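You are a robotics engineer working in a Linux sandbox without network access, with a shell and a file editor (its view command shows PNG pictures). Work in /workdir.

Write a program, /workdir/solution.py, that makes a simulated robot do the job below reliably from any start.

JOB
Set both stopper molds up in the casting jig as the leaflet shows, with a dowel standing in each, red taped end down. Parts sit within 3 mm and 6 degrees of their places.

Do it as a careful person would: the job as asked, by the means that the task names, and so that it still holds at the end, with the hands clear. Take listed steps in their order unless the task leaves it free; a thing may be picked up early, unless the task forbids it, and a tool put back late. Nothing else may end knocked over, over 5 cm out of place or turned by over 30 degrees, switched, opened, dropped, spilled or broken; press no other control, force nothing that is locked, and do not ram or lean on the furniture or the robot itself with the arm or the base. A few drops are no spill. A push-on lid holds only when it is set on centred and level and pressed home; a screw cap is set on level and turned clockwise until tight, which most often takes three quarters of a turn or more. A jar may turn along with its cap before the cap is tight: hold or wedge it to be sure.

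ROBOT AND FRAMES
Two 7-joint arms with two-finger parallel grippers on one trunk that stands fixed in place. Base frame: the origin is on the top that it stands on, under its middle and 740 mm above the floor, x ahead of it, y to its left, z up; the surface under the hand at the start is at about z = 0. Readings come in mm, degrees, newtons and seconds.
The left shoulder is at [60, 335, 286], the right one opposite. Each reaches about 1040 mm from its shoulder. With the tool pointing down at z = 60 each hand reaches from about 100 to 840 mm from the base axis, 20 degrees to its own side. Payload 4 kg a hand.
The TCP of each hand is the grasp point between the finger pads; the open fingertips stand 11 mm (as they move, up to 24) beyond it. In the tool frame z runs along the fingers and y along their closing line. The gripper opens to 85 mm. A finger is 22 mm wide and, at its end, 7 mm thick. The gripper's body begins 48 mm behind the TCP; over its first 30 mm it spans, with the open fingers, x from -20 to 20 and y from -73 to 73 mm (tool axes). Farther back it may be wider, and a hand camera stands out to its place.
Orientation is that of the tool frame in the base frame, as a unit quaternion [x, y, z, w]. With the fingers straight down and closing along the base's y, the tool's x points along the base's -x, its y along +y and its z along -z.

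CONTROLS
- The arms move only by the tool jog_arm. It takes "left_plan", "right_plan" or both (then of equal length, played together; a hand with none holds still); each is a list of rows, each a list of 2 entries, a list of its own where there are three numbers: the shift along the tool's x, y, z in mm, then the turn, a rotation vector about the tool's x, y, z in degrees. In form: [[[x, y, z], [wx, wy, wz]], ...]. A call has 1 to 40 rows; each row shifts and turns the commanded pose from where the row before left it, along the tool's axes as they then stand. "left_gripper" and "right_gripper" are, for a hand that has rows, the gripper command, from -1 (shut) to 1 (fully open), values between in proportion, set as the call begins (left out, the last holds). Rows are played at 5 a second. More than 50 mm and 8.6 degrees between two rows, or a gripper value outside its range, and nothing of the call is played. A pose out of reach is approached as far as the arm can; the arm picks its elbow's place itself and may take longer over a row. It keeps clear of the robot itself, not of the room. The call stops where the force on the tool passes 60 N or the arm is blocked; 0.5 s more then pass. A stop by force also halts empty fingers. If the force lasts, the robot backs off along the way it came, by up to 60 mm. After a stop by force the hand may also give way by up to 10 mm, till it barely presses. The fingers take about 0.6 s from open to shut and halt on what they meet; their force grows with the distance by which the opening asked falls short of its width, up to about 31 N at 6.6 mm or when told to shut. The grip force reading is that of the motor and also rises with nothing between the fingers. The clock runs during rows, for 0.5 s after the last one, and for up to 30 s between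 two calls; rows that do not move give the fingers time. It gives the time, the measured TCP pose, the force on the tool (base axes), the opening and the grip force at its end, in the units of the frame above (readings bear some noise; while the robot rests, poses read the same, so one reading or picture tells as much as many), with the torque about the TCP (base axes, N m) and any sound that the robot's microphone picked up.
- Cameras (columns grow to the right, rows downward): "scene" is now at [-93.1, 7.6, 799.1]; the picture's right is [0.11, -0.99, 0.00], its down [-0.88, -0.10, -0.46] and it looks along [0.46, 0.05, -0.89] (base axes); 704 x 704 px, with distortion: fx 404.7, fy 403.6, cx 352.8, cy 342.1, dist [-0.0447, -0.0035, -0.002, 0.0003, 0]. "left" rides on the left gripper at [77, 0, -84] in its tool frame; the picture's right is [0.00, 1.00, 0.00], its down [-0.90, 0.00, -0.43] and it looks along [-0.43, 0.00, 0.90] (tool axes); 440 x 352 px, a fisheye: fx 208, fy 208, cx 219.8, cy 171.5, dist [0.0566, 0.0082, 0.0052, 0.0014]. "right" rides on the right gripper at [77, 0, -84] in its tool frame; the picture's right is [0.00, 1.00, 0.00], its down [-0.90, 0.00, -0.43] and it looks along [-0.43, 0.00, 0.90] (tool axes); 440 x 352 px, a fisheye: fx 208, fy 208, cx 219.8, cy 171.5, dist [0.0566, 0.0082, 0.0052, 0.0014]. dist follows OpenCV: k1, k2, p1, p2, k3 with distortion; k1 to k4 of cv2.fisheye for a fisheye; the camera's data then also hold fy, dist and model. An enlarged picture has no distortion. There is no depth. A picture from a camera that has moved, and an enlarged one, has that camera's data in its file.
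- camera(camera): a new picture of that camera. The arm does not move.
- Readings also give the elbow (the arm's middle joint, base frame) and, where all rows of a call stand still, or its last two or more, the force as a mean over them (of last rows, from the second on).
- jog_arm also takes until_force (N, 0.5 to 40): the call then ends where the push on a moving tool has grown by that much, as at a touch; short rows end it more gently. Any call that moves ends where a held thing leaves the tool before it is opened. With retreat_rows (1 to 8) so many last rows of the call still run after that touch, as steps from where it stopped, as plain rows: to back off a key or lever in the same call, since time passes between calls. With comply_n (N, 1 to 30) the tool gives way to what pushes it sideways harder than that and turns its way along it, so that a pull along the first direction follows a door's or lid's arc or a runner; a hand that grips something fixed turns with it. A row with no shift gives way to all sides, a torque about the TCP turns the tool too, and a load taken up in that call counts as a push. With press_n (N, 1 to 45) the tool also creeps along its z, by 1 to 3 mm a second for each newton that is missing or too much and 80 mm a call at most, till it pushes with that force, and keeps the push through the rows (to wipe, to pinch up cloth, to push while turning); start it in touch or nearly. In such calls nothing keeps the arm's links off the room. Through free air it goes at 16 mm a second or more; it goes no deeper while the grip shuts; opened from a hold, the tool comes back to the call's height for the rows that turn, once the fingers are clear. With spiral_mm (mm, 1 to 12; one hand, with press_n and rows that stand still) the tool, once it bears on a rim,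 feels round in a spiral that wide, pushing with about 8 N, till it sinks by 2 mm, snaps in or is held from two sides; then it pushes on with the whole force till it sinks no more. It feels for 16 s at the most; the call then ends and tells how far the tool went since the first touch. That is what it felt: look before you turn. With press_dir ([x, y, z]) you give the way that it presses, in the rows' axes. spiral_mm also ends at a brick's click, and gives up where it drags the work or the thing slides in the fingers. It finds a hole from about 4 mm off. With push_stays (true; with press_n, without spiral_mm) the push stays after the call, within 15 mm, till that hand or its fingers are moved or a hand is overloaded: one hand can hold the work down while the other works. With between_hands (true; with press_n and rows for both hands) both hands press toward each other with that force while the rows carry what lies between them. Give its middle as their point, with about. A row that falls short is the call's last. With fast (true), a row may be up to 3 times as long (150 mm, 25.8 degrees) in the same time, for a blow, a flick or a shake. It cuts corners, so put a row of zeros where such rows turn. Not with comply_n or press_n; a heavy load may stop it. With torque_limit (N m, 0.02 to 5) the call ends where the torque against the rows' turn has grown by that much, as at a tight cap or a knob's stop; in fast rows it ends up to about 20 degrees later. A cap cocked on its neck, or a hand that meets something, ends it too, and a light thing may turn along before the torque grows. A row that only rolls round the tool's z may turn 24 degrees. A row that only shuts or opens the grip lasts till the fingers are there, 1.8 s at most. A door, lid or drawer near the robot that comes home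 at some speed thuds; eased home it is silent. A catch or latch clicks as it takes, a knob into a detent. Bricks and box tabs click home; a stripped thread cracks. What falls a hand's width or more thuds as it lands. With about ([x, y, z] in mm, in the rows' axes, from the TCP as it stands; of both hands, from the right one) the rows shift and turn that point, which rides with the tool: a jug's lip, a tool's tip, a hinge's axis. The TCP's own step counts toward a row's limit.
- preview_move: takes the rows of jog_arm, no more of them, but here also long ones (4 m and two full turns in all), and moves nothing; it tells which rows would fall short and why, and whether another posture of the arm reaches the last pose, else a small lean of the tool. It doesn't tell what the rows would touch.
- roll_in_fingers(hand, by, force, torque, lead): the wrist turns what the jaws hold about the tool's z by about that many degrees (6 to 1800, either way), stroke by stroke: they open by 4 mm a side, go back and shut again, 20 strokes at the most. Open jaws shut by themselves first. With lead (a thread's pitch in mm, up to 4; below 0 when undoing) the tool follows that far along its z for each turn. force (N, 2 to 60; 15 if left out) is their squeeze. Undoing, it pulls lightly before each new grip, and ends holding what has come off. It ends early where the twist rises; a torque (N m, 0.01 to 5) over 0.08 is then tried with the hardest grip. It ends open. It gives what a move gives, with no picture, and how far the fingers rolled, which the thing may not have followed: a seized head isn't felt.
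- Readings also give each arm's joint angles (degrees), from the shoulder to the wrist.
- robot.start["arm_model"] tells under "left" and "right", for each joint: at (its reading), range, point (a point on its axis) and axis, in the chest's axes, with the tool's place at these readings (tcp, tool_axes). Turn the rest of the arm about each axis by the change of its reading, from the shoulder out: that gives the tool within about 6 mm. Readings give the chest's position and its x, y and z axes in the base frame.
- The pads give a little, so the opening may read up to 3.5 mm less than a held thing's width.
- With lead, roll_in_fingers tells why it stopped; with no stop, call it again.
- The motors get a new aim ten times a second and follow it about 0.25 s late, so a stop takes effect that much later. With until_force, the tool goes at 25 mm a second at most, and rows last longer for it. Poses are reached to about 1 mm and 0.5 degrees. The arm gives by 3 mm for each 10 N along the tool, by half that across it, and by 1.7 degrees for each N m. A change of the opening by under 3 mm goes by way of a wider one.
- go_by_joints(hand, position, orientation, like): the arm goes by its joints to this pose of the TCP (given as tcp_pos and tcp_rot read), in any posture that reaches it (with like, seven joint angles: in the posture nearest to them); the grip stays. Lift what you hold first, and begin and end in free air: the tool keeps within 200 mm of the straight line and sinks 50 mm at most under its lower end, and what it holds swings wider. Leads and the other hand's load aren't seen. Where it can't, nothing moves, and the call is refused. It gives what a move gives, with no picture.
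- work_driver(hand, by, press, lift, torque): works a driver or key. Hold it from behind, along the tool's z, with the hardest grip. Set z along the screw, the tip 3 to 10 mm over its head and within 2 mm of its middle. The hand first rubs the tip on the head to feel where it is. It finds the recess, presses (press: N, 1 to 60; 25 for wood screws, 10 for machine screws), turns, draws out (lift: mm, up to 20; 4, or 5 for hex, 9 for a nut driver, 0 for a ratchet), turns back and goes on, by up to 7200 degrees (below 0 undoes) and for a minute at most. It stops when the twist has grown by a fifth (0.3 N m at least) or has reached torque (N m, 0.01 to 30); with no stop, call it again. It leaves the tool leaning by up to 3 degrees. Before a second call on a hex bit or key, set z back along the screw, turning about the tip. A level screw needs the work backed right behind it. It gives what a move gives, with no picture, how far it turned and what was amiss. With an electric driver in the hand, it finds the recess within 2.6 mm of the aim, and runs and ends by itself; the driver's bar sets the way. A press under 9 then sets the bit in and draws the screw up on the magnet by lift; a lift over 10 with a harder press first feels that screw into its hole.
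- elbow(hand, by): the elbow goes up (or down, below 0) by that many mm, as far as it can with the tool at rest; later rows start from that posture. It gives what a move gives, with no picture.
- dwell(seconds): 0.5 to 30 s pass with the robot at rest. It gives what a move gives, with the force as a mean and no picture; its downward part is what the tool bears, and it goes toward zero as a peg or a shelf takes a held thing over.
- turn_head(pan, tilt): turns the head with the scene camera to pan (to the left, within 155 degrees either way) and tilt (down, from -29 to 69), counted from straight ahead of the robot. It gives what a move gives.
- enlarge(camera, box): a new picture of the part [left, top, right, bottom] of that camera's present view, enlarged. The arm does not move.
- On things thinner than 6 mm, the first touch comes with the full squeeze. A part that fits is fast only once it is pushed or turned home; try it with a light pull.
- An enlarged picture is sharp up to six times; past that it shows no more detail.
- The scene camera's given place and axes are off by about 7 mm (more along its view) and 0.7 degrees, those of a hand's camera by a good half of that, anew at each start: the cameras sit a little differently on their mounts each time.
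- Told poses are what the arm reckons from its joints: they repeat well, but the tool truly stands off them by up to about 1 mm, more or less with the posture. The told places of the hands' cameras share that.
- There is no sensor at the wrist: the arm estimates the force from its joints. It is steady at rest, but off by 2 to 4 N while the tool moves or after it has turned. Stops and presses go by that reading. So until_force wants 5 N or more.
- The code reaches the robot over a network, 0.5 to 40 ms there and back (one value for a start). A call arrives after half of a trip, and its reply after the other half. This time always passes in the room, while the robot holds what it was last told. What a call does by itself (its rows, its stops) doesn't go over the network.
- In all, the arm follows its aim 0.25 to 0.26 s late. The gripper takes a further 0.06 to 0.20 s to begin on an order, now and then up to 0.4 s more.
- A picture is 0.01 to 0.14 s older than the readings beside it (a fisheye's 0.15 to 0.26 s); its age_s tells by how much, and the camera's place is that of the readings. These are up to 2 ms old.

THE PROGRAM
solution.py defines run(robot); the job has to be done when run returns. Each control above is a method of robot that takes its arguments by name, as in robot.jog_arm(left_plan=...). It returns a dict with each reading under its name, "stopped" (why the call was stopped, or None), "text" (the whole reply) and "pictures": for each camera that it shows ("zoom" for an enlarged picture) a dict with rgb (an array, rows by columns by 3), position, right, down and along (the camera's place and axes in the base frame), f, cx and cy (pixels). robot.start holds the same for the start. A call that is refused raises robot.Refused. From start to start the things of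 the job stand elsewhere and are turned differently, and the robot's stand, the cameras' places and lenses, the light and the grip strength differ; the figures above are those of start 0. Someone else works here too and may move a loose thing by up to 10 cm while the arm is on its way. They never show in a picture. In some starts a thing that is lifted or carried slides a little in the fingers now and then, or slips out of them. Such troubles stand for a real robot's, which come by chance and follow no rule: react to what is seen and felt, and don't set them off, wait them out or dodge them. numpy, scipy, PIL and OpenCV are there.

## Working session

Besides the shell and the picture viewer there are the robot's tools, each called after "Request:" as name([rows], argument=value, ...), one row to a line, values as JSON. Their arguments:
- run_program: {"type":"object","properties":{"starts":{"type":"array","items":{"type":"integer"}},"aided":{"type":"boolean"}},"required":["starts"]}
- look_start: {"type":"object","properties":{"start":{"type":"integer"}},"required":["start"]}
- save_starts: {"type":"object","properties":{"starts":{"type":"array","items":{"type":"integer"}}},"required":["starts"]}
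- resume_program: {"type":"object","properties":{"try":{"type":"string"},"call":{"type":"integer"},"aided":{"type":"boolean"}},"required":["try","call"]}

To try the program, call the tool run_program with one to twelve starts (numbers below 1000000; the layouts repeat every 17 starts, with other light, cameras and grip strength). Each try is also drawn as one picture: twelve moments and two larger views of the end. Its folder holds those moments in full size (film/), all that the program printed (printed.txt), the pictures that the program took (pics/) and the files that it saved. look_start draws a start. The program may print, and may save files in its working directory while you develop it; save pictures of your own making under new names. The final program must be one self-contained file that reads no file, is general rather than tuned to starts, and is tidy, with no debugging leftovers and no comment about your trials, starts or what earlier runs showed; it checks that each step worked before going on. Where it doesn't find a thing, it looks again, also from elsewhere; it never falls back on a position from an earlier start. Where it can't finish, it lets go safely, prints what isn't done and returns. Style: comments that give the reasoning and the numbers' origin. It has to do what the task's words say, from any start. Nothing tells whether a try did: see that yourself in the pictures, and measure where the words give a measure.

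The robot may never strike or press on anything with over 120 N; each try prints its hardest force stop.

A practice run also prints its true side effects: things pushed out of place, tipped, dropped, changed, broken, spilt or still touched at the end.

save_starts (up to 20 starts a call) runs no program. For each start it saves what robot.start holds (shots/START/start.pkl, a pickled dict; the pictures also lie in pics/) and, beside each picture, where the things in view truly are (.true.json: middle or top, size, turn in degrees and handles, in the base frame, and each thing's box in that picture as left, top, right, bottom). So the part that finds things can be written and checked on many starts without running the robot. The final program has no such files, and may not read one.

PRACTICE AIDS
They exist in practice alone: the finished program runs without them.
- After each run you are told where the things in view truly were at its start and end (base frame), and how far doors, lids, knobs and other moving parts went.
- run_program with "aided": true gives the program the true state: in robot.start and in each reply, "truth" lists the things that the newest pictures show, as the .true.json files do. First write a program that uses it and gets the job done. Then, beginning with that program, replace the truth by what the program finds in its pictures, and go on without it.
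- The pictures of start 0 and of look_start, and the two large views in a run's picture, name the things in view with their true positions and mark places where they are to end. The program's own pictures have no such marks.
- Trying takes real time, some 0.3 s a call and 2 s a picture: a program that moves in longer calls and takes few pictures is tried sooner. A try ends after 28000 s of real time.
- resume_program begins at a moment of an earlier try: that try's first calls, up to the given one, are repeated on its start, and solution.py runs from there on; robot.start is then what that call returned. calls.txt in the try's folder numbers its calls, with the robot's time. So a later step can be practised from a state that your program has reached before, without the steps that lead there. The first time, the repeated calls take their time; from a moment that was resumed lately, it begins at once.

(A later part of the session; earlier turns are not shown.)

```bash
             for view, known in zip(views, others)]''','''    sharp = [np.dstack([colour_evidence(view, c, others) for c in (shape.colour, "red")]) for view in views]''')
sub('50_arm.py','''    def __init__(self, robot, name):
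        self.robot, self.name = robot, name
''','''    def __init__(self, robot, name, arms):
        self.robot, self.name, self.arms = robot, name, arms
''')
sub('50_arm.py','''    def __init__(self, robot, side):
''','''    def __init__(self, robot, side, arms):
''')
sub('50_arm.py','Camera(robot, side)','Camera(robot, side, arms)')
sub('20_shape.py','''class Rod(Shape):
    """A round shape: its two long edges lie where the line of sight grazes it."""
''','''class Rod(Shape):
    """A round shape: its two long edges lie where the line of sight grazes it."""

    @functools.cached_property
    def cloud(self):
        return np.vstack([arc(self.size[0] / 2, z, angles=range(0, 360, 60))
                          for z in np.arange(0, self.size[2] + 1, 5)])
''')
sub('exp/dev.py','s.correction=np.eye(4);','s.correction=np.eye(4);s.arms=[];')
E
cat > src/60_world.py <<'E'
# ---------------------------------------------------------------------------
# What is known of the table.
# ---------------------------------------------------------------------------

FAR = 25.0      # clearances beyond this are all alike


def clearance(points, things):
    """How near the points come to the things; below 0, how deep they reach into them."""
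    nearest = FAR
    low, high = points.min(0) - FAR, points.max(0) + FAR
    for thing in things:
        shape, extent = thing.shape, np.abs(thing.pose[:3, :3]) @ thing.shape.size / 2
        if np.any(thing.middle - extent > high) or np.any(thing.middle + extent < low):
            continue
        local = carry(inverse(thing.pose), points)
        local = local[(np.abs(local - shape.middle) < shape.size / 2 + max(nearest, 0)).all(1)]
        if len(local):
            nearest = min(nearest, *[solid.distance(local).min() for solid in shape.solids])
    return nearest


class Clutter:
    """Whatever else stands about: each coloured patch in the head's view that nothing known explains,
    taken for the tallest thing that it may show."""

    def __init__(self, view, known):
        self.view = view
        self.coloured = grown(view.likeness("not green") > 0.6, 1)
        self.strange = self.coloured.copy()
        self.explain(known + view.robot)

    def explain(self, things):
        view = self.view
        self.strange = ndimage.binary_opening(self.strange & ~grown(view.mask(things), 4), np.ones((4, 4)))
        # A column counts from the table up for as long as it appears within colour.
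        columns = corners(range(0, 720, 5), range(-650, 650, 5), [0])[:, None] + corners([0], [0], range(0, 210, 7))
        uv = view.pixels(carry(inverse(view.pose), columns)).round().clip(0, view.size - 1)
        u, v = np.moveaxis(uv.astype(int), 2, 0)
        self.tree = cKDTree(columns[np.logical_and.accumulate(self.coloured[v, u], 1) & self.strange[v, u][:, :1]])

    def clearance(self, points):
        # The columns' points lie 5 to 7 mm apart, so the thing itself may be 4 mm nearer.
        return self.tree.query(points, distance_upper_bound=FAR)[0].min() - 4


class Table:
    def __init__(self, arms):
        self.arms = arms
        self.fixed = [Thing(TRUNK, np.eye(4))]
        self.bases = [Thing(ARM_BASE, shift(*arm.linkage.shoulder[:2])) for arm in arms]
        self.jig = self.rack = self.clutter = None
        self.loose = []
        self.placed = {}        # for each step that is done, its part
        self.last_seen = {}     # for a shape of which one is lost, where that was

    def things(self, *without):
        return [t for t in self.fixed + self.loose + list(self.placed.values()) if t not in without]

    def missing(self, shape):
        return sum(step.shape is shape for step in STEPS) - sum(t.shape is shape for t in self.things())

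    def add(self, part):
        self.loose.append(part)
        if self.clutter:
            self.clutter.explain([part])

    def lose(self, part):
        self.loose = [t for t in self.loose if t is not part]
        self.last_seen[part.shape] = part.middle

    def has_room_for(self, part):
        """Whether it reaches into nothing, give or take the 4 mm by which places may be off."""
        return clearance(carry(part.pose, part.shape.cloud), self.things(part)) > -4

    def room(self, cloud, poses, *without):
        """How near the cloud comes, in these poses, to anything but the table's top."""
        things = self.things(*without) + self.bases
        clouds = [carry(T, cloud) for T in poses]
        return min([clearance(c, things) for c in clouds] + [self.clutter.clearance(c) for c in clouds if self.clutter])

    def place(self, step):
        """The part of that step as it is to end.  A dowel follows the bar, which has some play."""
        T = self.jig.pose @ step.place
        for bar in [t for t in self.placed.values() if t.shape is BAR and step.shape is DOWEL]:
            bores = carry(bar.pose, corners(span(2 * MOLD_X), [0], [BAR_HEIGHT / 2]))
            T[:2, 3] = min(bores[:, :2], key=lambda bore: norm(bore - T[:2, 3]))
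        return Thing(step.shape, T)


E
cat > src/70_eyes.py <<'E'
# ---------------------------------------------------------------------------
# Looking: what the cameras add to what is known.
# ---------------------------------------------------------------------------

def freedom(thing):
    heights = thing.points[:, 2]
    flat = abs(heights.min()) < 3 and np.abs(np.ptp(heights) - thing.shape.size).min() < 1.5
    return LYING_FLAT if flat else ANYHOW


def right_way_round(views, sighting, others):
    """Tries the turns of a part that are easily mistaken for each other."""
    thing = sighting.thing
    if thing.shape is DOWEL:
        def redness(dowel, view):
            tape = carry(inverse(view.pose) @ dowel.pose, corners([0], [0], np.arange(5, TAPE_LENGTH - 5)))
            return ((sample(view.likeness("red"), view.pixels(tape)[None]) > 0.6) & view.shows(tape)).mean()

        other, = look_alikes(thing)
        if sum(redness(other, view) - redness(thing, view) for view in views) > 0.2:
            sighting.thing = other
    elif thing.shape in GRIPS:
        rival = best_of(refine(views, t, others, freedom(t), 6) for t in look_alikes(thing))
        if rival.evidence > 1.1 * sighting.evidence and rival.thing.points[:, 2].min() > -3:
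            return rival
    return sighting


class Eyes:
    def __init__(self, robot, table):
        self.table = table
        self.head = Camera(robot, "scene", table.arms)

    def overview(self):
        return self.head.frame(corners((50, 620), span(1080), [0]))

    # ----- Things that rest on the table -----

    def find(self, view, shape, wanted):
        """Up to so many things of that shape that are not yet known, each borne out by a closer picture."""
        found = []
        rests = shape.rests if shape in GRIPS else shape.rests[:1]
        doubt = 4 if shape is LEAFLET else 1
        for poses in guess(view, shape, rests, self.table.things())[:wanted + 2] if wanted > 0 else ():
            if norm(poses[0].middle[:2]) > 1050:
                continue
            others = self.table.things() + found
            close = [view.camera.frame(poses[0].points, margin=20)]
            best = best_of(refine(close, t, others, np.multiply(LYING_FLAT, doubt), 10 * doubt) for t in poses)
            if best.likely and best.evidence > 30:
                best = right_way_round(close, best, others)
                # Parts that are not yet known may hide some of a fixture's outline.
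                if (best.sure or shape not in GRIPS and best.quality > 0.7) and self.table.has_room_for(best.thing):
                    found.append(best.thing)
            if len(found) == wanted:
                break
        return found

    def see_jig(self, camera):
        """The jig as a camera that is not yet calibrated shows it: (view, thing), or None."""
        jig = self.table.jig
        view, others = camera.frame(jig.points, margin=45), [t for t in self.table.fixed if t.shape is TRUNK]
        for poses in guess(view, JIG, JIG.rests[:1], others)[:1]:
            seen = refine([view], poses[0], others, (5, 5, 6, 0.4, 0.4, 3), 14)
            seen = refine([view], seen.thing, others, (2, 2, 4, 0.3, 0.3, 1), 5)
            if seen.likely and seen.evidence > 100:
                seen.thing.pose = min((seen.thing.pose @ s for s in JIG.symmetries), key=lambda T: apart(T, jig.pose)[1])
                return view, seen.thing
        return None

    def find_parts(self, view, wanted):
        """Looks for so many parts of each shape."""
        table = self.table
        for shape, count in wanted.items():
            for hole in RACK_HOLES if shape is DOWEL and table.rack else ():
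                dowel = Thing(DOWEL, table.rack.pose @ hole)
                if count and not any(near(dowel, t, 10, 180) for t in table.loose):
                    close = [view.camera.frame(dowel.points, margin=15)]
                    seen = refine(close, dowel, table.things(), (2, 2, 1, 1.5, 1.5, 0.1), 8)
                    if seen.likely and seen.quality > 0.7:
                        table.add(right_way_round(close, seen, table.things()).thing)
                        count -= 1
            for part in self.find(view, shape, count):
                table.add(part)

    def review(self, view, parts):
        """Checks on those of the parts that the picture should show.  Gives whether all are as known."""
        table, doubtful = self.table, []
        for part in parts:
            others = table.things(part)
            if len(points_in_view(view, part, others)) < 0.6 * len(part.shape.cloud):
                continue
            seen = refine([view], part, others, freedom(part), 10)
            if not seen.sure:
                seen = refine([view.camera.frame(part.points, margin=15)], part, others, freedom(part), 10)
            # Shifted along its length, a long part keeps most of its outline, but not its filling.
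            if not (seen.likely and seen.filled > 0.88 and near(seen.thing, part, 8, 8)):
                doubtful.append(part)
        for part in doubtful:
            table.lose(part)
        self.find_parts(view, collections.Counter(part.shape for part in doubtful))
        return not doubtful

    def look_at(self, arm, part):
        """A close look from the hand at a part that lies about."""
        arm.settle()
        views, others = [arm.camera.frame(part.points, margin=12)], self.table.things(part)
        return right_way_round(views, refine(views, part, others, freedom(part), 10), others)

    def find_anyhow(self, views, shape, spot):
        """A part that may lie or lean any way, from views from several sides; or None."""
        others = self.table.things()
        sightings = [refine(views, t, others, ANYHOW, 8) for t in guess_anyhow(views, shape, spot, others)]
        if sightings:
            best = right_way_round(views, best_of(sightings), others)
            best = refine(views, best.thing, others, ANYHOW, 4)
            if best.likely and best.quality > 0.65 and self.table.has_room_for(best.thing):
                return best.thing
        return None

    # ----- Parts at the jig -----

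    def jig_views(self, cameras, part, place):
        """Pictures of a part and its place, the anchors in them and what else they show."""
        table = self.table
        anchors = [table.jig] + [t for t in table.placed.values() if t.shape is BAR and part.shape is DOWEL]
        views = [camera.frame(np.r_[part.points, place.points], margin=16) for camera in cameras]
        return views, anchors, table.things(part, *anchors)

    def in_hand(self, arm, part, place):
        """Where a held part is.  It may have slid or tipped between the pads, so the fit sets out
        from poses all over that range, which lie closer together than it reaches."""
        views, anchors, others = self.jig_views([arm.camera, self.head], part, place)
        pads = arm.tcp @ shift(z=10)
        slides = [shift(z=-down) @ pads @ shift(x) @ turn(y=tip) @ inverse(pads)
                  for down in (0, -8, 8, 16) for x in (0, -8, 8) for tip in (0, -7, 7)]
        rough = sorted((refine(views[:1], Thing(part.shape, S @ part.pose), others + anchors, (3, 3, 3, 2, 2, 2), 7)
                        for S in slides), key=lambda s: -s.evidence)
        return best_of(refine(views, s.thing, others, (2, 2, 2, 1.5, 1.5, 1.5), 4, anchors) for s in rough[:3])

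    def in_place(self, cameras, place):
        """The part, if it sits at its place: within 2.2 mm and 4 degrees, of the 3 and 6 allowed."""
        views, anchors, others = self.jig_views(cameras, place, place)
        others = [t for t in others if not near(t, place, 5, 10)]
        # Standing on the rim instead, it would show many of the same edges.
        seen = best_of(refine(views, place.moved([0, 0, z, 0, 0, 0]), others, (2, 2, 2, 2, 2, 2), 5, anchors)
                       for z in (0, 7, 14))
        log('in place?', seen, mismatch(seen.thing, place))
        return seen.thing if seen.likely and near(seen.thing, place, 2.2, 4) else None


E
python - <<'E'
from sub import *
sub('00_head.py','import functools','import collections\nimport functools')
cut('65_plan.py','    def room(self, cloud','    def plans(','''    def pick_up(self, arm, part, grasp):
        """(cost, opening, lift) of taking the part so, or None."""
        table, T, shut = self.table, part.pose @ grasp.tool, hand(round(grasp.width))
        way_in = [T @ shift(z=-back) for back in (0, 25, self.LOOK)]
        if carry(T, shut.points)[:, 2].min() < 2 or not all(map(arm.linkage.reaches, way_in)):
            return None
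        choices = []
        for slack in (10, 5):
            opening = round(grasp.width + 2 * slack)
            cloud = hand(opening).cloud
            room = table.room(cloud, way_in, part)
            if room > 2.5 and min(clearance(carry(W, cloud), [part]) for W in way_in[:2]) > 3:
                choices.append((0.4 * max(0, 14 - room) + 0.2 * (10 - slack), opening))
            if room > 14:
                break
        if choices:
            held = np.r_[shut.cloud, carry(inverse(grasp.tool), part.shape.cloud)]
            # It may touch a neighbour where it stands, but has to come no nearer on the way up.
            least = min(3, table.room(held, [T], part)) - 1.5
            for way in (np.array([0, 0, 1.0]), -T[:3, 2]):
                way_up = [shift(*way * far) @ T for far in (12, 25, 40, 55)]
                if way[2] > 0.3 and arm.linkage.reaches(way_up[-1]) and table.room(held, way_up, part) > least:
                    return (*min(choices), 40 * way)
        return None

    def put_down(self, arm, part, grasp, goal, clear):
        """The cost of bringing the part to its goal in that grasp, or None."""
        T, shut = goal @ grasp.tool, hand(round(grasp.width))
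        way_in, way_out = [shift(z=clear + 25) @ T, shift(z=clear / 2) @ T, T], [T, T @ shift(z=-self.LOOK)]
        if carry(T, shut.points)[:, 2].min() < 2 or not all(map(arm.linkage.reaches, way_in + way_out)):
            return None
        room = self.table.room(shut.cloud, way_in, part)
        if room > 1.5:
            room = min(room, self.table.room(hand(round(grasp.width + RELEASE)).cloud, way_out, part))
        return 0.2 * max(0, 8 - room) if room > 1.5 else None

    def free_places(self, part, rests):
        """Poses on bare table near the part, away from the arms' bases, from which it is easy to take."""
        table, found = self.table, []
        handroom = np.vstack([arc(r, z) for r in (15, 35, 55) for z in (10, 40, 80, 130)] + [arc(90, 160)])
        for spot in sorted(corners(range(170, 540, 40), range(-380, 430, 40), [0]), key=lambda s: norm(s - part.middle)):
            if (min(norm((spot - base.middle)[:2]) for base in table.bases) > 220
                    and all(norm(spot - other) > 90 for other, _ in found) and table.room(handroom, [shift(*spot)], part) > 10):
                poses = [shift(*spot) @ turn(z=yaw) @ rest for rest in rests for yaw in range(0, 360, 45)]
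                found += [(spot, T) for T in poses if table.room(part.shape.cloud, [T], part) > 15]
                if len(found) >= 20 * len(rests):
                    break
        return [T for _, T in found]

''')
cut('65_plan.py','        things, ends = self.table.things()','        # Someone may','''        ends = arm.aim, goal

        def clear(poses, room, margin):
            # Where the way begins or ends in a narrow place, the margin builds up from there.
            limits = [(end[:3, 3], room(end) - 1.5) for end in ends]
            return all(room(T) >= min(margin, *[r + 0.1 * norm((T[:3, 3] - p)[:2]) for p, r in limits])
                       for T in between([arm.aim] + poses))

        def from_things(T):
            return min(self.table.room(cloud, [T]), carry(T, cloud)[:, 2].min())

        def from_strays(T):
            return clearance(carry(T, cloud), strays)

''')
sub('65_plan.py','''                if (arm.linkage.reaches(end) and (not wary or clear([arm.aim] + route, strays, 8))
                        and clear([arm.aim] + route, things, margin)):''','''                if (arm.linkage.reaches(end) and (arm.linkage.reaches(begin) or not raised[0])
                        and (not wary or clear(route, from_strays, 8)) and clear(route, from_things, margin)):''')
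sub('65_plan.py','((18, True), (18, False), (7, False))','((22, True), (22, False), (8, False))')
sub('65_plan.py','(0, 20, 45, 75, 110, 150, 200, 260)','(0, 15, 30, 50, 75, 110, 150, 200, 260)')
sub('65_plan.py','''    UPRIGHT: [((0, 0, 85), 1, 0), ((0, 0, 85), 0, 0.5)],''','''    UPRIGHT: [((0, 0, z), axis, (78 - z) / 12 + (axis == 0) / 2) for axis in (1, 0) for z in (78, 50)],''')
sub('65_plan.py','''    COLLAR: [((0, 0, 10), 1, 0), ((0, 0, 10), 2, 4)],''','''    COLLAR: [((x, 0, 10), 1, abs(x) / 10) for x in (0, -25, 25)] + [((0, y, 10), 2, 4) for y in (-15, 15)],''')
sub('65_plan.py','''    DOWEL: [((0, 0, 150), 1, 0)],''','''    DOWEL: [((0, 0, 140), 1, 0)],''')
sub('65_plan.py','''        # On a plate 20 mm thick the fingertips stay 4 mm short of its underside.
        deepest = 6 if''','''        # On a plate 20 mm thick the fingertips stay 3 mm short of its underside.
        deepest = 7 if''')
E
cat > src/80_job.py <<'E'
# ---------------------------------------------------------------------------
# The job.
# ---------------------------------------------------------------------------

TOUCH = 6.0     # N: the least push that the arm's estimate tells from its own noise


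class Job:
    def __init__(self, robot):
        self.robot, self.arms = robot, []
        self.arms += [Arm(robot, side, self.arms) for side in ("left", "right")]
        self.table = Table(self.arms)
        self.eyes = Eyes(robot, self.table)
        self.planner = Planner(self.table)
        self.arm = None         # the one arm that is out over the table
        self.load = None        # what it holds, in its tool frame
        self.width = 0.0        # and how wide that is between the pads

    # ----- Moving about -----

    def held(self):
        return Thing(self.load.shape, self.arm.tcp @ self.load.pose)

    def check_load(self):
        # The opening may read up to 3.5 mm less than the width of what is held.
        if self.load and self.arm.gap < self.width - 4.5:
            self.table.lose(self.held())
            self.load = None
            raise Trouble("the part left the fingers")

    def move(self, poses, speed=240.0, **options):
        """A move that is meant to meet nothing."""
        stopped = self.arm.jog(poses, speed, **options)
        self.check_load()
        if stopped:
            raise Trouble(f"the arm was stopped ({stopped})")

    def feel(self, goal, speed=25.0):
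        """A move that ends at a touch.  Gives whether it did."""
        stopped = self.arm.jog([goal], speed, until_force=TOUCH)
        self.check_load()
        return bool(stopped)

    def travel(self, goal):
        for route in itertools.islice(self.planner.routes(self.arm, goal, self.load), 6):
            if self.arm.can_follow(route):
                return self.move(route, 160.0 if self.load else 240.0)
        raise Trouble("there is no clear way for the arm")

    def use(self, arm):
        """Takes the other arm out of the way."""
        if self.arm not in (None, arm):
            self.travel(self.arm.rest)
        self.arm = arm

    # ----- Getting to know the table -----

    def prepare(self):
        table, eyes = self.table, self.eyes
        for arm in self.arms:
            arm.jog([shift(z=arm.rest[2, 3] - arm.aim[2, 3]) @ arm.aim])
            if not arm.by_joints(arm.rest):
                arm.jog(arm.swing(arm.aim, arm.rest))
        for pan in (0, 20, -20):
            self.robot.turn_head(pan=pan, tilt=62)
            self.arms[0].settle()
            view = eyes.head.wide()
            leaflets = eyes.find(view, LEAFLET, 3)
            table.jig = next(iter(eyes.find(view, JIG, 1)), None)
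            if table.jig:
                break
        else:
            raise Trouble("the casting jig is not to be seen")
        # The jig is the same both ways round; its y is taken to point away from the robot.
        away = table.jig.pose[:3, 1] * np.sign(table.jig.pose[:3, 1] @ table.jig.middle)
        table.jig.pose = shift(*table.jig.middle[:2]) @ turn(z=heading(away) - 90)
        table.fixed += [table.jig] + leaflets
        for arm, doubt in zip(self.arms, (15, 1)):
            self.calibrate(arm, doubt)
        self.use(None)
        eyes.head.calibrate([s for s in [eyes.see_jig(eyes.head)] if s], table.jig, doubt=0)
        # Only now does the head's camera tell true places.
        table.fixed = table.things(*leaflets)
        table.fixed += eyes.find(view, LEAFLET, 3)
        view = eyes.overview()
        for table.rack in eyes.find(view, RACK, 1):
            table.fixed.append(table.rack)
        eyes.find_parts(view, {shape: table.missing(shape) for shape in (COLLAR, HALF, BAR, UPRIGHT, DOWEL)})
        table.clutter = Clutter(eyes.head.wide(), table.things())

    def calibrate(self, arm, doubt):
        """Views of the jig with the hand turned three ways tell its camera's error from the head's."""
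        self.use(arm)
        jig, sightings = self.table.jig, []
        for along, yaw in ((-50, 170), (0, 90), (50, 10), (0, 50), (0, 130)):
            # At this height the fingers pass over everything but the leaflets.
            self.travel(pointing_down(*carry(jig.pose, [along * arm.outward, -15, 215]), yaw * arm.outward))
            arm.settle()
            sightings += [s for s in [self.eyes.see_jig(arm.camera)] if s]
            for three in itertools.combinations(sightings, 3):
                found, misfit = arm.camera.calibrate(three, jig, doubt)
                if misfit < 1.5:
                    jig.pose = found
                    return
        raise Trouble(f"the {arm.side} hand's views of the jig do not agree")

    def vantages(self, spot):
        """(arm, pose) from which a hand's camera looks down at the spot, from its different sides."""
        arms = sorted(self.arms, key=lambda a: (a is not self.arm, abs(norm((spot - a.linkage.shoulder)[:2]) - 420)))
        for arm, out, yaw in itertools.product(arms, (10, 90), (135, 45, 180, 90, 0, -135, -90, -45)):
            T = pointing_down(*spot[:2], 235, yaw * arm.outward) @ shift(x=out)
            eye = (T @ HAND_CAMERA)[:3, 3]
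            if (arm.linkage.reaches(T) and self.table.room(hand(OPEN).cloud, [T]) > 15
                    and clearance(np.linspace(eye, spot + [0, 0, 60], 60)[:45], self.table.fixed) > 0):
                yield arm, T

    def inspect(self, shape, spot):
        """Looks for a lost part round the spot: with the head, and from two sides with a hand."""
        self.use(None)
        region = np.r_[arc(60 + shape.size.max() / 2, 0, *spot[:2]), arc(60, 100, *spot[:2])]
        views = [self.eyes.head.frame(region)]
        for arm, T in self.vantages(spot):
            if len(views) < 3 and all(norm((T @ HAND_CAMERA - view.pose)[:3, 3]) > 110 for view in views):
                self.use(arm)
                arm.opening = OPEN
                self.travel(T)
                arm.settle()
                views.append(arm.camera.frame(region))
        part = self.eyes.find_anyhow(views, shape, spot) if len(views) > 1 else None
        if part:
            self.table.add(part)

    def search(self, shape):
        """Looks for the lost parts of that shape: where their colour shows, and then where the head cannot see."""
        table, eyes = self.table, self.eyes
        self.use(None)
        view = eyes.overview()
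        eyes.review(view, table.loose)
        table.clutter = Clutter(eyes.head.wide(), table.things())
        evidence = colour_evidence(view, "red" if shape is DOWEL else shape.colour, table.things())
        last = table.last_seen.get(shape, table.jig.middle) * [1, 1, 0]
        spots = [view.at_height(uv, 25) for _, uv, _ in patches(view, shape, ndimage.binary_opening(evidence > 0.2, np.ones((2, 2))))]
        spots = sorted((s for s in spots if clearance(s[None], [t for t in table.fixed if t.shape is LEAFLET]) > -15), key=lambda spot: norm(spot - last))[:3]
        blind = [np.array([x, y * s, 0.0]) for x, y in ((90, 130), (180, 470), (560, 380)) for s in SIDES]
        for spot in spots + [last] + sorted(blind, key=lambda spot: norm(spot - last)):
            if table.missing(shape) > 0:
                self.inspect(shape, spot)

    # ----- Handling one part -----

    def pick(self, plan):
        """Takes the part up.  Gives False where things have moved, so that a new plan is needed."""
        arm, part, table = plan.arm, plan.part, self.table

        def grasp_pose(back=0.0):
            return part.pose @ plan.grasp.tool @ shift(z=-back)

        def still_there(mm, degrees):
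            seen = self.eyes.look_at(arm, part)
            if not seen.likely:
                return False
            unmoved = near(seen.thing, part, mm, degrees)
            part.pose = seen.thing.pose
            return unmoved

        def look_round():
            self.travel(next(T for T in map(grasp_pose, (Planner.HIGH, 105, Planner.LOOK, 50)) if arm.linkage.reaches(T)))
            arm.settle()
            view = arm.camera.wide(arc(200, 0, *part.middle[:2]))
            return self.eyes.review(view, [t for t in table.loose if norm(t.middle - part.middle) < 220])

        self.use(arm)
        arm.opening = plan.opening
        if not look_round():
            return False
        self.move([grasp_pose(Planner.LOOK)], 100)
        if not still_there(8, 8) or self.feel(grasp_pose()) or not still_there(4, 5):
            self.move([arm.aim @ shift(z=apart(arm.aim, grasp_pose())[0] - Planner.LOOK)], 60)
            part.misses += 1
            if part.misses > 1:
                table.lose(part)
            return False
        if apart(grasp_pose(), arm.tcp)[0] > 1.5:
            self.feel(grasp_pose(), 10)
        arm.grip(0)
        if not plan.grasp.width - 4.5 < arm.gap < plan.grasp.width + 2:
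            arm.grip(plan.opening)
            self.move([arm.aim @ shift(z=-Planner.LOOK)], 60)
            return False
        table.loose.remove(part)
        self.load, self.width = Thing(part.shape, inverse(arm.tcp) @ part.pose), plan.grasp.width
        self.move([shift(*plan.lift) @ arm.aim], 40)
        return True

    def release(self):
        """Opens the fingers a little, and draws them back along their length."""
        part, self.load = self.held(), None
        self.table.lose(part)
        self.arm.grip(self.width + RELEASE)
        self.move([self.arm.aim @ shift(z=-Planner.LOOK)], 50)
        return part

    def tool_for(self, place, height):
        """The tool's pose for the held part to be so high over the place."""
        return shift(z=height) @ place.pose @ inverse(self.load.pose)

    def measure_load(self, place):
        """Looks how the part lies in the hand.  Gives by how much that differs from what was thought."""
        self.arm.settle()
        self.check_load()
        before = self.held()
        seen = self.eyes.in_hand(self.arm, before, place)
        if not seen.likely:
            raise Trouble("the part is not to be made out in the fingers")
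        self.load.pose = inverse(self.arm.tcp) @ seen.thing.pose
        log('hold changed', difference(self.load.pose @ inverse(before.pose) @ self.arm.tcp, np.eye(4)))
        return norm(seen.thing.points - before.points, axis=1).max()

    def steer(self, place):
        """Brings the held part over its place.  The arm sticks and slips by about half a millimetre,
        but its readings tell where it really is."""
        for _ in range(6):
            error = difference(place.pose, self.held().pose)
            if np.abs(error[:2]).max() < 0.3:
                break
            self.feel(shift(*0.7 * error[:2]) @ self.arm.aim, 10)
        log('steered', _, error)

    def height_over(self, place):
        return self.held().middle[2] - place.middle[2]

    def lower(self, place, height, speed):
        """Lowers the held part to that height over its place.  Gives whether it touched on the way."""
        touched = self.feel(shift(z=height - self.height_over(place)) @ self.arm.aim, speed)
        log('lowered', height, touched, difference(place.pose, self.held().pose), self.arm.read('joint angles').round())
        return touched

    def insert(self, step, place):
        """Brings the held part down into its place, and lets go once it sits on the floor there."""
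        arm = self.arm
        # High enough for a part that has slid down by 20 mm, or tipped by 8 degrees, on the way.
        hover = step.clear + 25 + 0.07 * step.shape.size[0]
        self.travel(self.tool_for(place, hover))
        for _ in range(4):
            self.measure_load(place)
            grasp = Grasp(inverse(self.load.pose), self.width, 0)
            if self.table.room(hand(round(self.width)).cloud, [place.pose @ grasp.tool]) < -0.5:
                raise Trouble("the part has slid so that the fingers would be in the way")
            self.feel(self.tool_for(place, step.clear + 5))
            if self.measure_load(place) > 3:
                self.feel(self.tool_for(place, hover))
                continue
            self.steer(place)
            if step.clear > step.entry and not self.lower(place, step.entry + 3, 15):
                self.steer(place)
            self.lower(place, -4, 10 if step.entry < 50 else 20)
            if self.height_over(place) > 2.5:
                self.measure_load(place)
            if self.height_over(place) > 2.5:
                arm.jog([arm.aim], press_n=10, spiral_mm=2.5, press_dir=(-arm.aim[2, :3]).tolist())
                arm.aim = arm.tcp
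                self.check_load()
                log('spiral', difference(place.pose, self.held().pose))
                self.lower(place, -4, 10)
            if self.height_over(place) < 2.5:
                if step.snug:
                    self.feel(shift(*step.snug * self.table.jig.pose[:2, 1], 0.5) @ arm.aim, 5)
                self.release()
                return
            self.move([shift(z=hover - self.height_over(place)) @ arm.aim], 40)
        raise Trouble("the part does not go in")

    def set_down(self, place):
        """Puts the held part on the table."""
        self.travel(self.tool_for(place, 35))
        try:
            self.measure_load(place)
        except Trouble:
            self.check_load()
            if not self.load:
                raise
        self.feel(self.tool_for(place, 10))
        self.lower(place, -15, 10)
        self.table.add(self.release())

    # ----- The steps -----

    def workable(self, plans):
        """The first of the plans whose poses the robot itself finds within reach, or None."""
        return next(plans, None)

    def choose(self, step):
        """A plan that brings a part straight to its place, or else one that sets it down more handily."""
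        table, planner = self.table, self.planner
        parts = [t for t in table.loose if t.shape is step.shape]
        goals = [table.place(step).pose @ s for s in step.shape.symmetries]
        plans = [p for p in (self.workable(planner.plans([t], goals, step.clear, self.arm)) for t in parts) if p]
        if plans:
            # Beside a rear half the fingers have less room, so the awkward halves go in first.
            fair = [plan for plan in plans if plan.cost < 12 and step.snug]
            return (max(fair, key=lambda plan: plan.cost) if fair else min(plans, key=lambda plan: plan.cost)), True
        for part in parts:
            uprightness = max((part.pose @ s)[2, 2] for s in step.shape.symmetries)
            for rests in (step.shape.rests[:1], [r for r in step.shape.rests if r[2, 2] > uprightness - 0.5]):
                plan = self.workable(planner.plans([part], planner.free_places(part, rests), 10, self.arm))
                if plan:
                    return plan, False
        raise Trouble(f"no {step.shape.name} can be taken hold of" if parts else f"no {step.shape.name} is to be seen")

    def attempt(self, step):
        table = self.table
        place = table.place(step)
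        if table.missing(step.shape) > 0:
            self.search(step.shape)
        if not any(near(t, place, 3, 6) for t in table.loose):
            plan, direct = self.choose(step)
            if not self.pick(plan):
                return
            if not direct:
                return self.set_down(Thing(step.shape, plan.goal))
            self.insert(step, Thing(step.shape, plan.goal))
        self.arm.settle()
        part = self.eyes.in_place([self.arm.camera, self.eyes.head], place)
        if part:
            table.loose = [t for t in table.loose if not near(t, place, 3, 6)]
            table.placed[step] = part

    def recover(self):
        """Empties the hand, and takes it up out of whatever it was at."""
        arm = self.arm
        if arm and self.load:
            part, grasp = self.held(), Grasp(inverse(self.load.pose), self.width, 0)
            goals = [goal for rest in part.shape.rests for goal in self.planner.free_places(part, [rest])
                     if lean(goal @ grasp.tool) < 70 and self.planner.put_down(arm, part, grasp, goal, 10) is not None]
            self.set_down(Thing(part.shape, goals[0]))
        elif arm:
            arm.grip(max(arm.gap, 30))
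            self.feel(shift(z=30) @ arm.aim)

    def work(self):
        tries = collections.Counter()
        while step := next((s for s in STEPS if s not in self.table.placed), None):
            tries[step] += 1
            if tries[step] > 8:
                raise Trouble(f"the {step.name} could not be set")
            try:
                self.attempt(step)
            except Trouble as trouble:
                print(f"{step.name}: {trouble}")
                self.recover()


def run(robot):
    job = Job(robot)
    job.prepare()
    job.work()
    job.use(None)
E
python - <<'E'
from sub import *
sub('65_plan.py','''    clear: float        # and how far above it is clear of all its neighbours
''','''    clear: float        # and how far above it is clear of all its neighbours
    snug: float = 0.0   # how far it is then pushed back, to leave the next part all the play
''')
sub('65_plan.py','''entry, clear=0):
        return [Step(f"{side} {name}", shape, shift(s * x) @ place, entry, max(entry, clear))''','''entry, clear=0, snug=0):
        return [Step(f"{side} {name}", shape, shift(s * x) @ place, entry, max(entry, clear), snug)''')
sub('65_plan.py','shift(0, 11, JIG_FLOOR) @ turn(z=180), depth)','shift(0, 10.7, JIG_FLOOR) @ turn(z=180), depth, snug=1.8)')
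sub('65_plan.py','shift(0, -11, JIG_FLOOR)','shift(0, -10.6, JIG_FLOOR)')
cut('50_arm.py','        best = least_squares(misfit','\n\nclass Linkage','''        best = least_squares(misfit, np.zeros(9))
        self.correction = nudge(best.x[:6] * spread)
        return jig_at(best.x).pose, 0.3 * norm(best.fun[9:]) / max(len(seen), 1) ** 0.5
''')
sub('50_arm.py','''agree.  Gives the jig's pose.

        doubt is how far (mm) that may be off.  The spreads are those of the robot's description.''','''agree.

        Gives the jig's pose, which may have been off by `doubt` mm, and the misfit left (mm).
        The cameras' spreads are those of the robot's description.''')
sub('exp/log.py',"r[:3, 3], heading(r[:3, 0])); return r","r[0][:3, 3], heading(r[0][:3, 0]), 'misfit', r[1]); return r")
sub('exp/log.py',"'set_aside', 'search'","'set_down', 'attempt', 'inspect', 'search'")
sub('20_shape.py','''    shape: Shape
    pose: np.ndarray

    @property
    def middle''','''    shape: Shape
    pose: np.ndarray
    misses: int = 0     # how often a hand that came for it did not find it so

    @property
    def middle''')
E
./build.sh exp/log.py
cat > /tmp/t.py <<'E'
exec(open('/workdir/exp/dev.py').read())
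V=[loadv('011_start0',n) for n in (273,266,278)]
for v in V: v.robot=v.hands
K=[t for t in V[0].things if t.shape is not ARM_BASE]
t0=time.time();G=guess_anyhow(V,UPRIGHT,np.array([490,0,25.]),K);print(time.time()-t0)
S=[refine(V,t,K,ANYHOW,8) for t in G]
for g,s in zip(G,S): print(desc(g),'->',desc(s.thing),round(s.quality,2),round(s.filled,2),int(s.evidence))
s=right_way_round(V,best_of(S),K);print(desc(s.thing),s.quality,s.evidence,time.time()-t0)
for st in (0,1,3,4,5,6):
    n=min(int(f.split('/v')[-1][:-4]) for f in glob.glob(rundir(st)+'/v*.pkl') if 500<pickle.load(open(f,'rb'))['f']<600);v=loadv(st,n);K=[t for t in v.things if t.shape is not ARM_BASE]
    print(st,n,[g[0].middle.round() for g in guess(v,UPRIGHT,UPRIGHT.rests,K)],[g[0].middle.round() for g in guess(v,BAR,BAR.rests,K)])
E
python /tmp/t.py
```

```text
5.422728776931763
upright [488.9   5.2  62.3] yaw -177.8 up [0.1  0.03 0.99] -> upright [487.5   5.1  62. ] yaw -178.5 up [0.14 0.02 0.99] 0.72 0.94 108
upright [483.9   4.8  61.9] yaw -176.2 up [-0.03  0.02  1.  ] -> upright [481.9   5.2  58.5] yaw -177.5 up [-0.04  0.01  1.  ] 0.67 0.91 90
upright [500.4   5.   64.9] yaw -177.1 up [0.25 0.01 0.97] -> upright [501.    4.9  64.7] yaw -177.5 up [0.26 0.   0.97] 0.85 0.97 190
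upright [529.2   5.3  17.5] yaw -113.0 up [-1.   -0.01 -0.  ] -> upright [525.8   6.   20.6] yaw -166.1 up [-1.   -0.01 -0.03] 0.81 1.0 81
upright [494.5   5.   62.6] yaw -177.8 up [0.17 0.02 0.98] -> upright [493.1   4.5  60.7] yaw -177.7 up [0.24 0.   0.97] 0.78 0.96 159
upright [508.4   5.   62.8] yaw -178.4 up [0.34 0.01 0.94] -> upright [507.2   5.   61.7] yaw -178.8 up [0.41 0.02 0.91] 0.92 0.99 174
upright [530.4   5.5  25.6] yaw -2.9 up [-0.98 -0.02  0.18] -> upright [527.4   6.1  29.9] yaw 0.5 up [-0.99 -0.    0.13] 0.74 1.0 79
upright [490.7   5.1  62.6] yaw -178.2 up [-0.13  0.02  0.99] -> upright [485.5   5.6  61.2] yaw -178.6 up [-0.13  0.02  0.99] 0.72 0.88 77
upright [514.8   5.4  60.1] yaw -177.2 up [0.51 0.   0.86] -> upright [512.6   5.4  58. ] yaw -177.8 up [0.62 0.01 0.78] 0.96 1.0 257
upright [512.6   5.4  58. ] yaw -177.8 up [0.62 0.01 0.78] 0.963276836158192 257.21939849853516 6.383040904998779
0 45 [array([ 304., -273.,   62.])] []
1 11 [array([ 378., -149.,   62.]), array([114., -90.,  62.])] [array([167.,  12.,  10.])]
3 46 [] []
4 12 [array([ 261., -331.,   62.]), array([ 437., -112.,   62.])] [array([ 142., -161.,   10.])]
5 45 [] []
6 39 [] []
```

```bash
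cd /workdir; ls; wc -l src/*
```

```text
build.sh
exp
lg.sh
mont.py
pics
runs
shots
solution.py
src
start0
sub.py
   15 src/00_head.py
  105 src/10_geometry.py
  137 src/20_shape.py
   97 src/25_kit.py
  112 src/30_view.py
  146 src/40_fit.py
  246 src/45_find.py
  236 src/50_arm.py
   90 src/60_world.py
  205 src/65_plan.py
  151 src/70_eyes.py
  357 src/80_job.py
 1897 total
```

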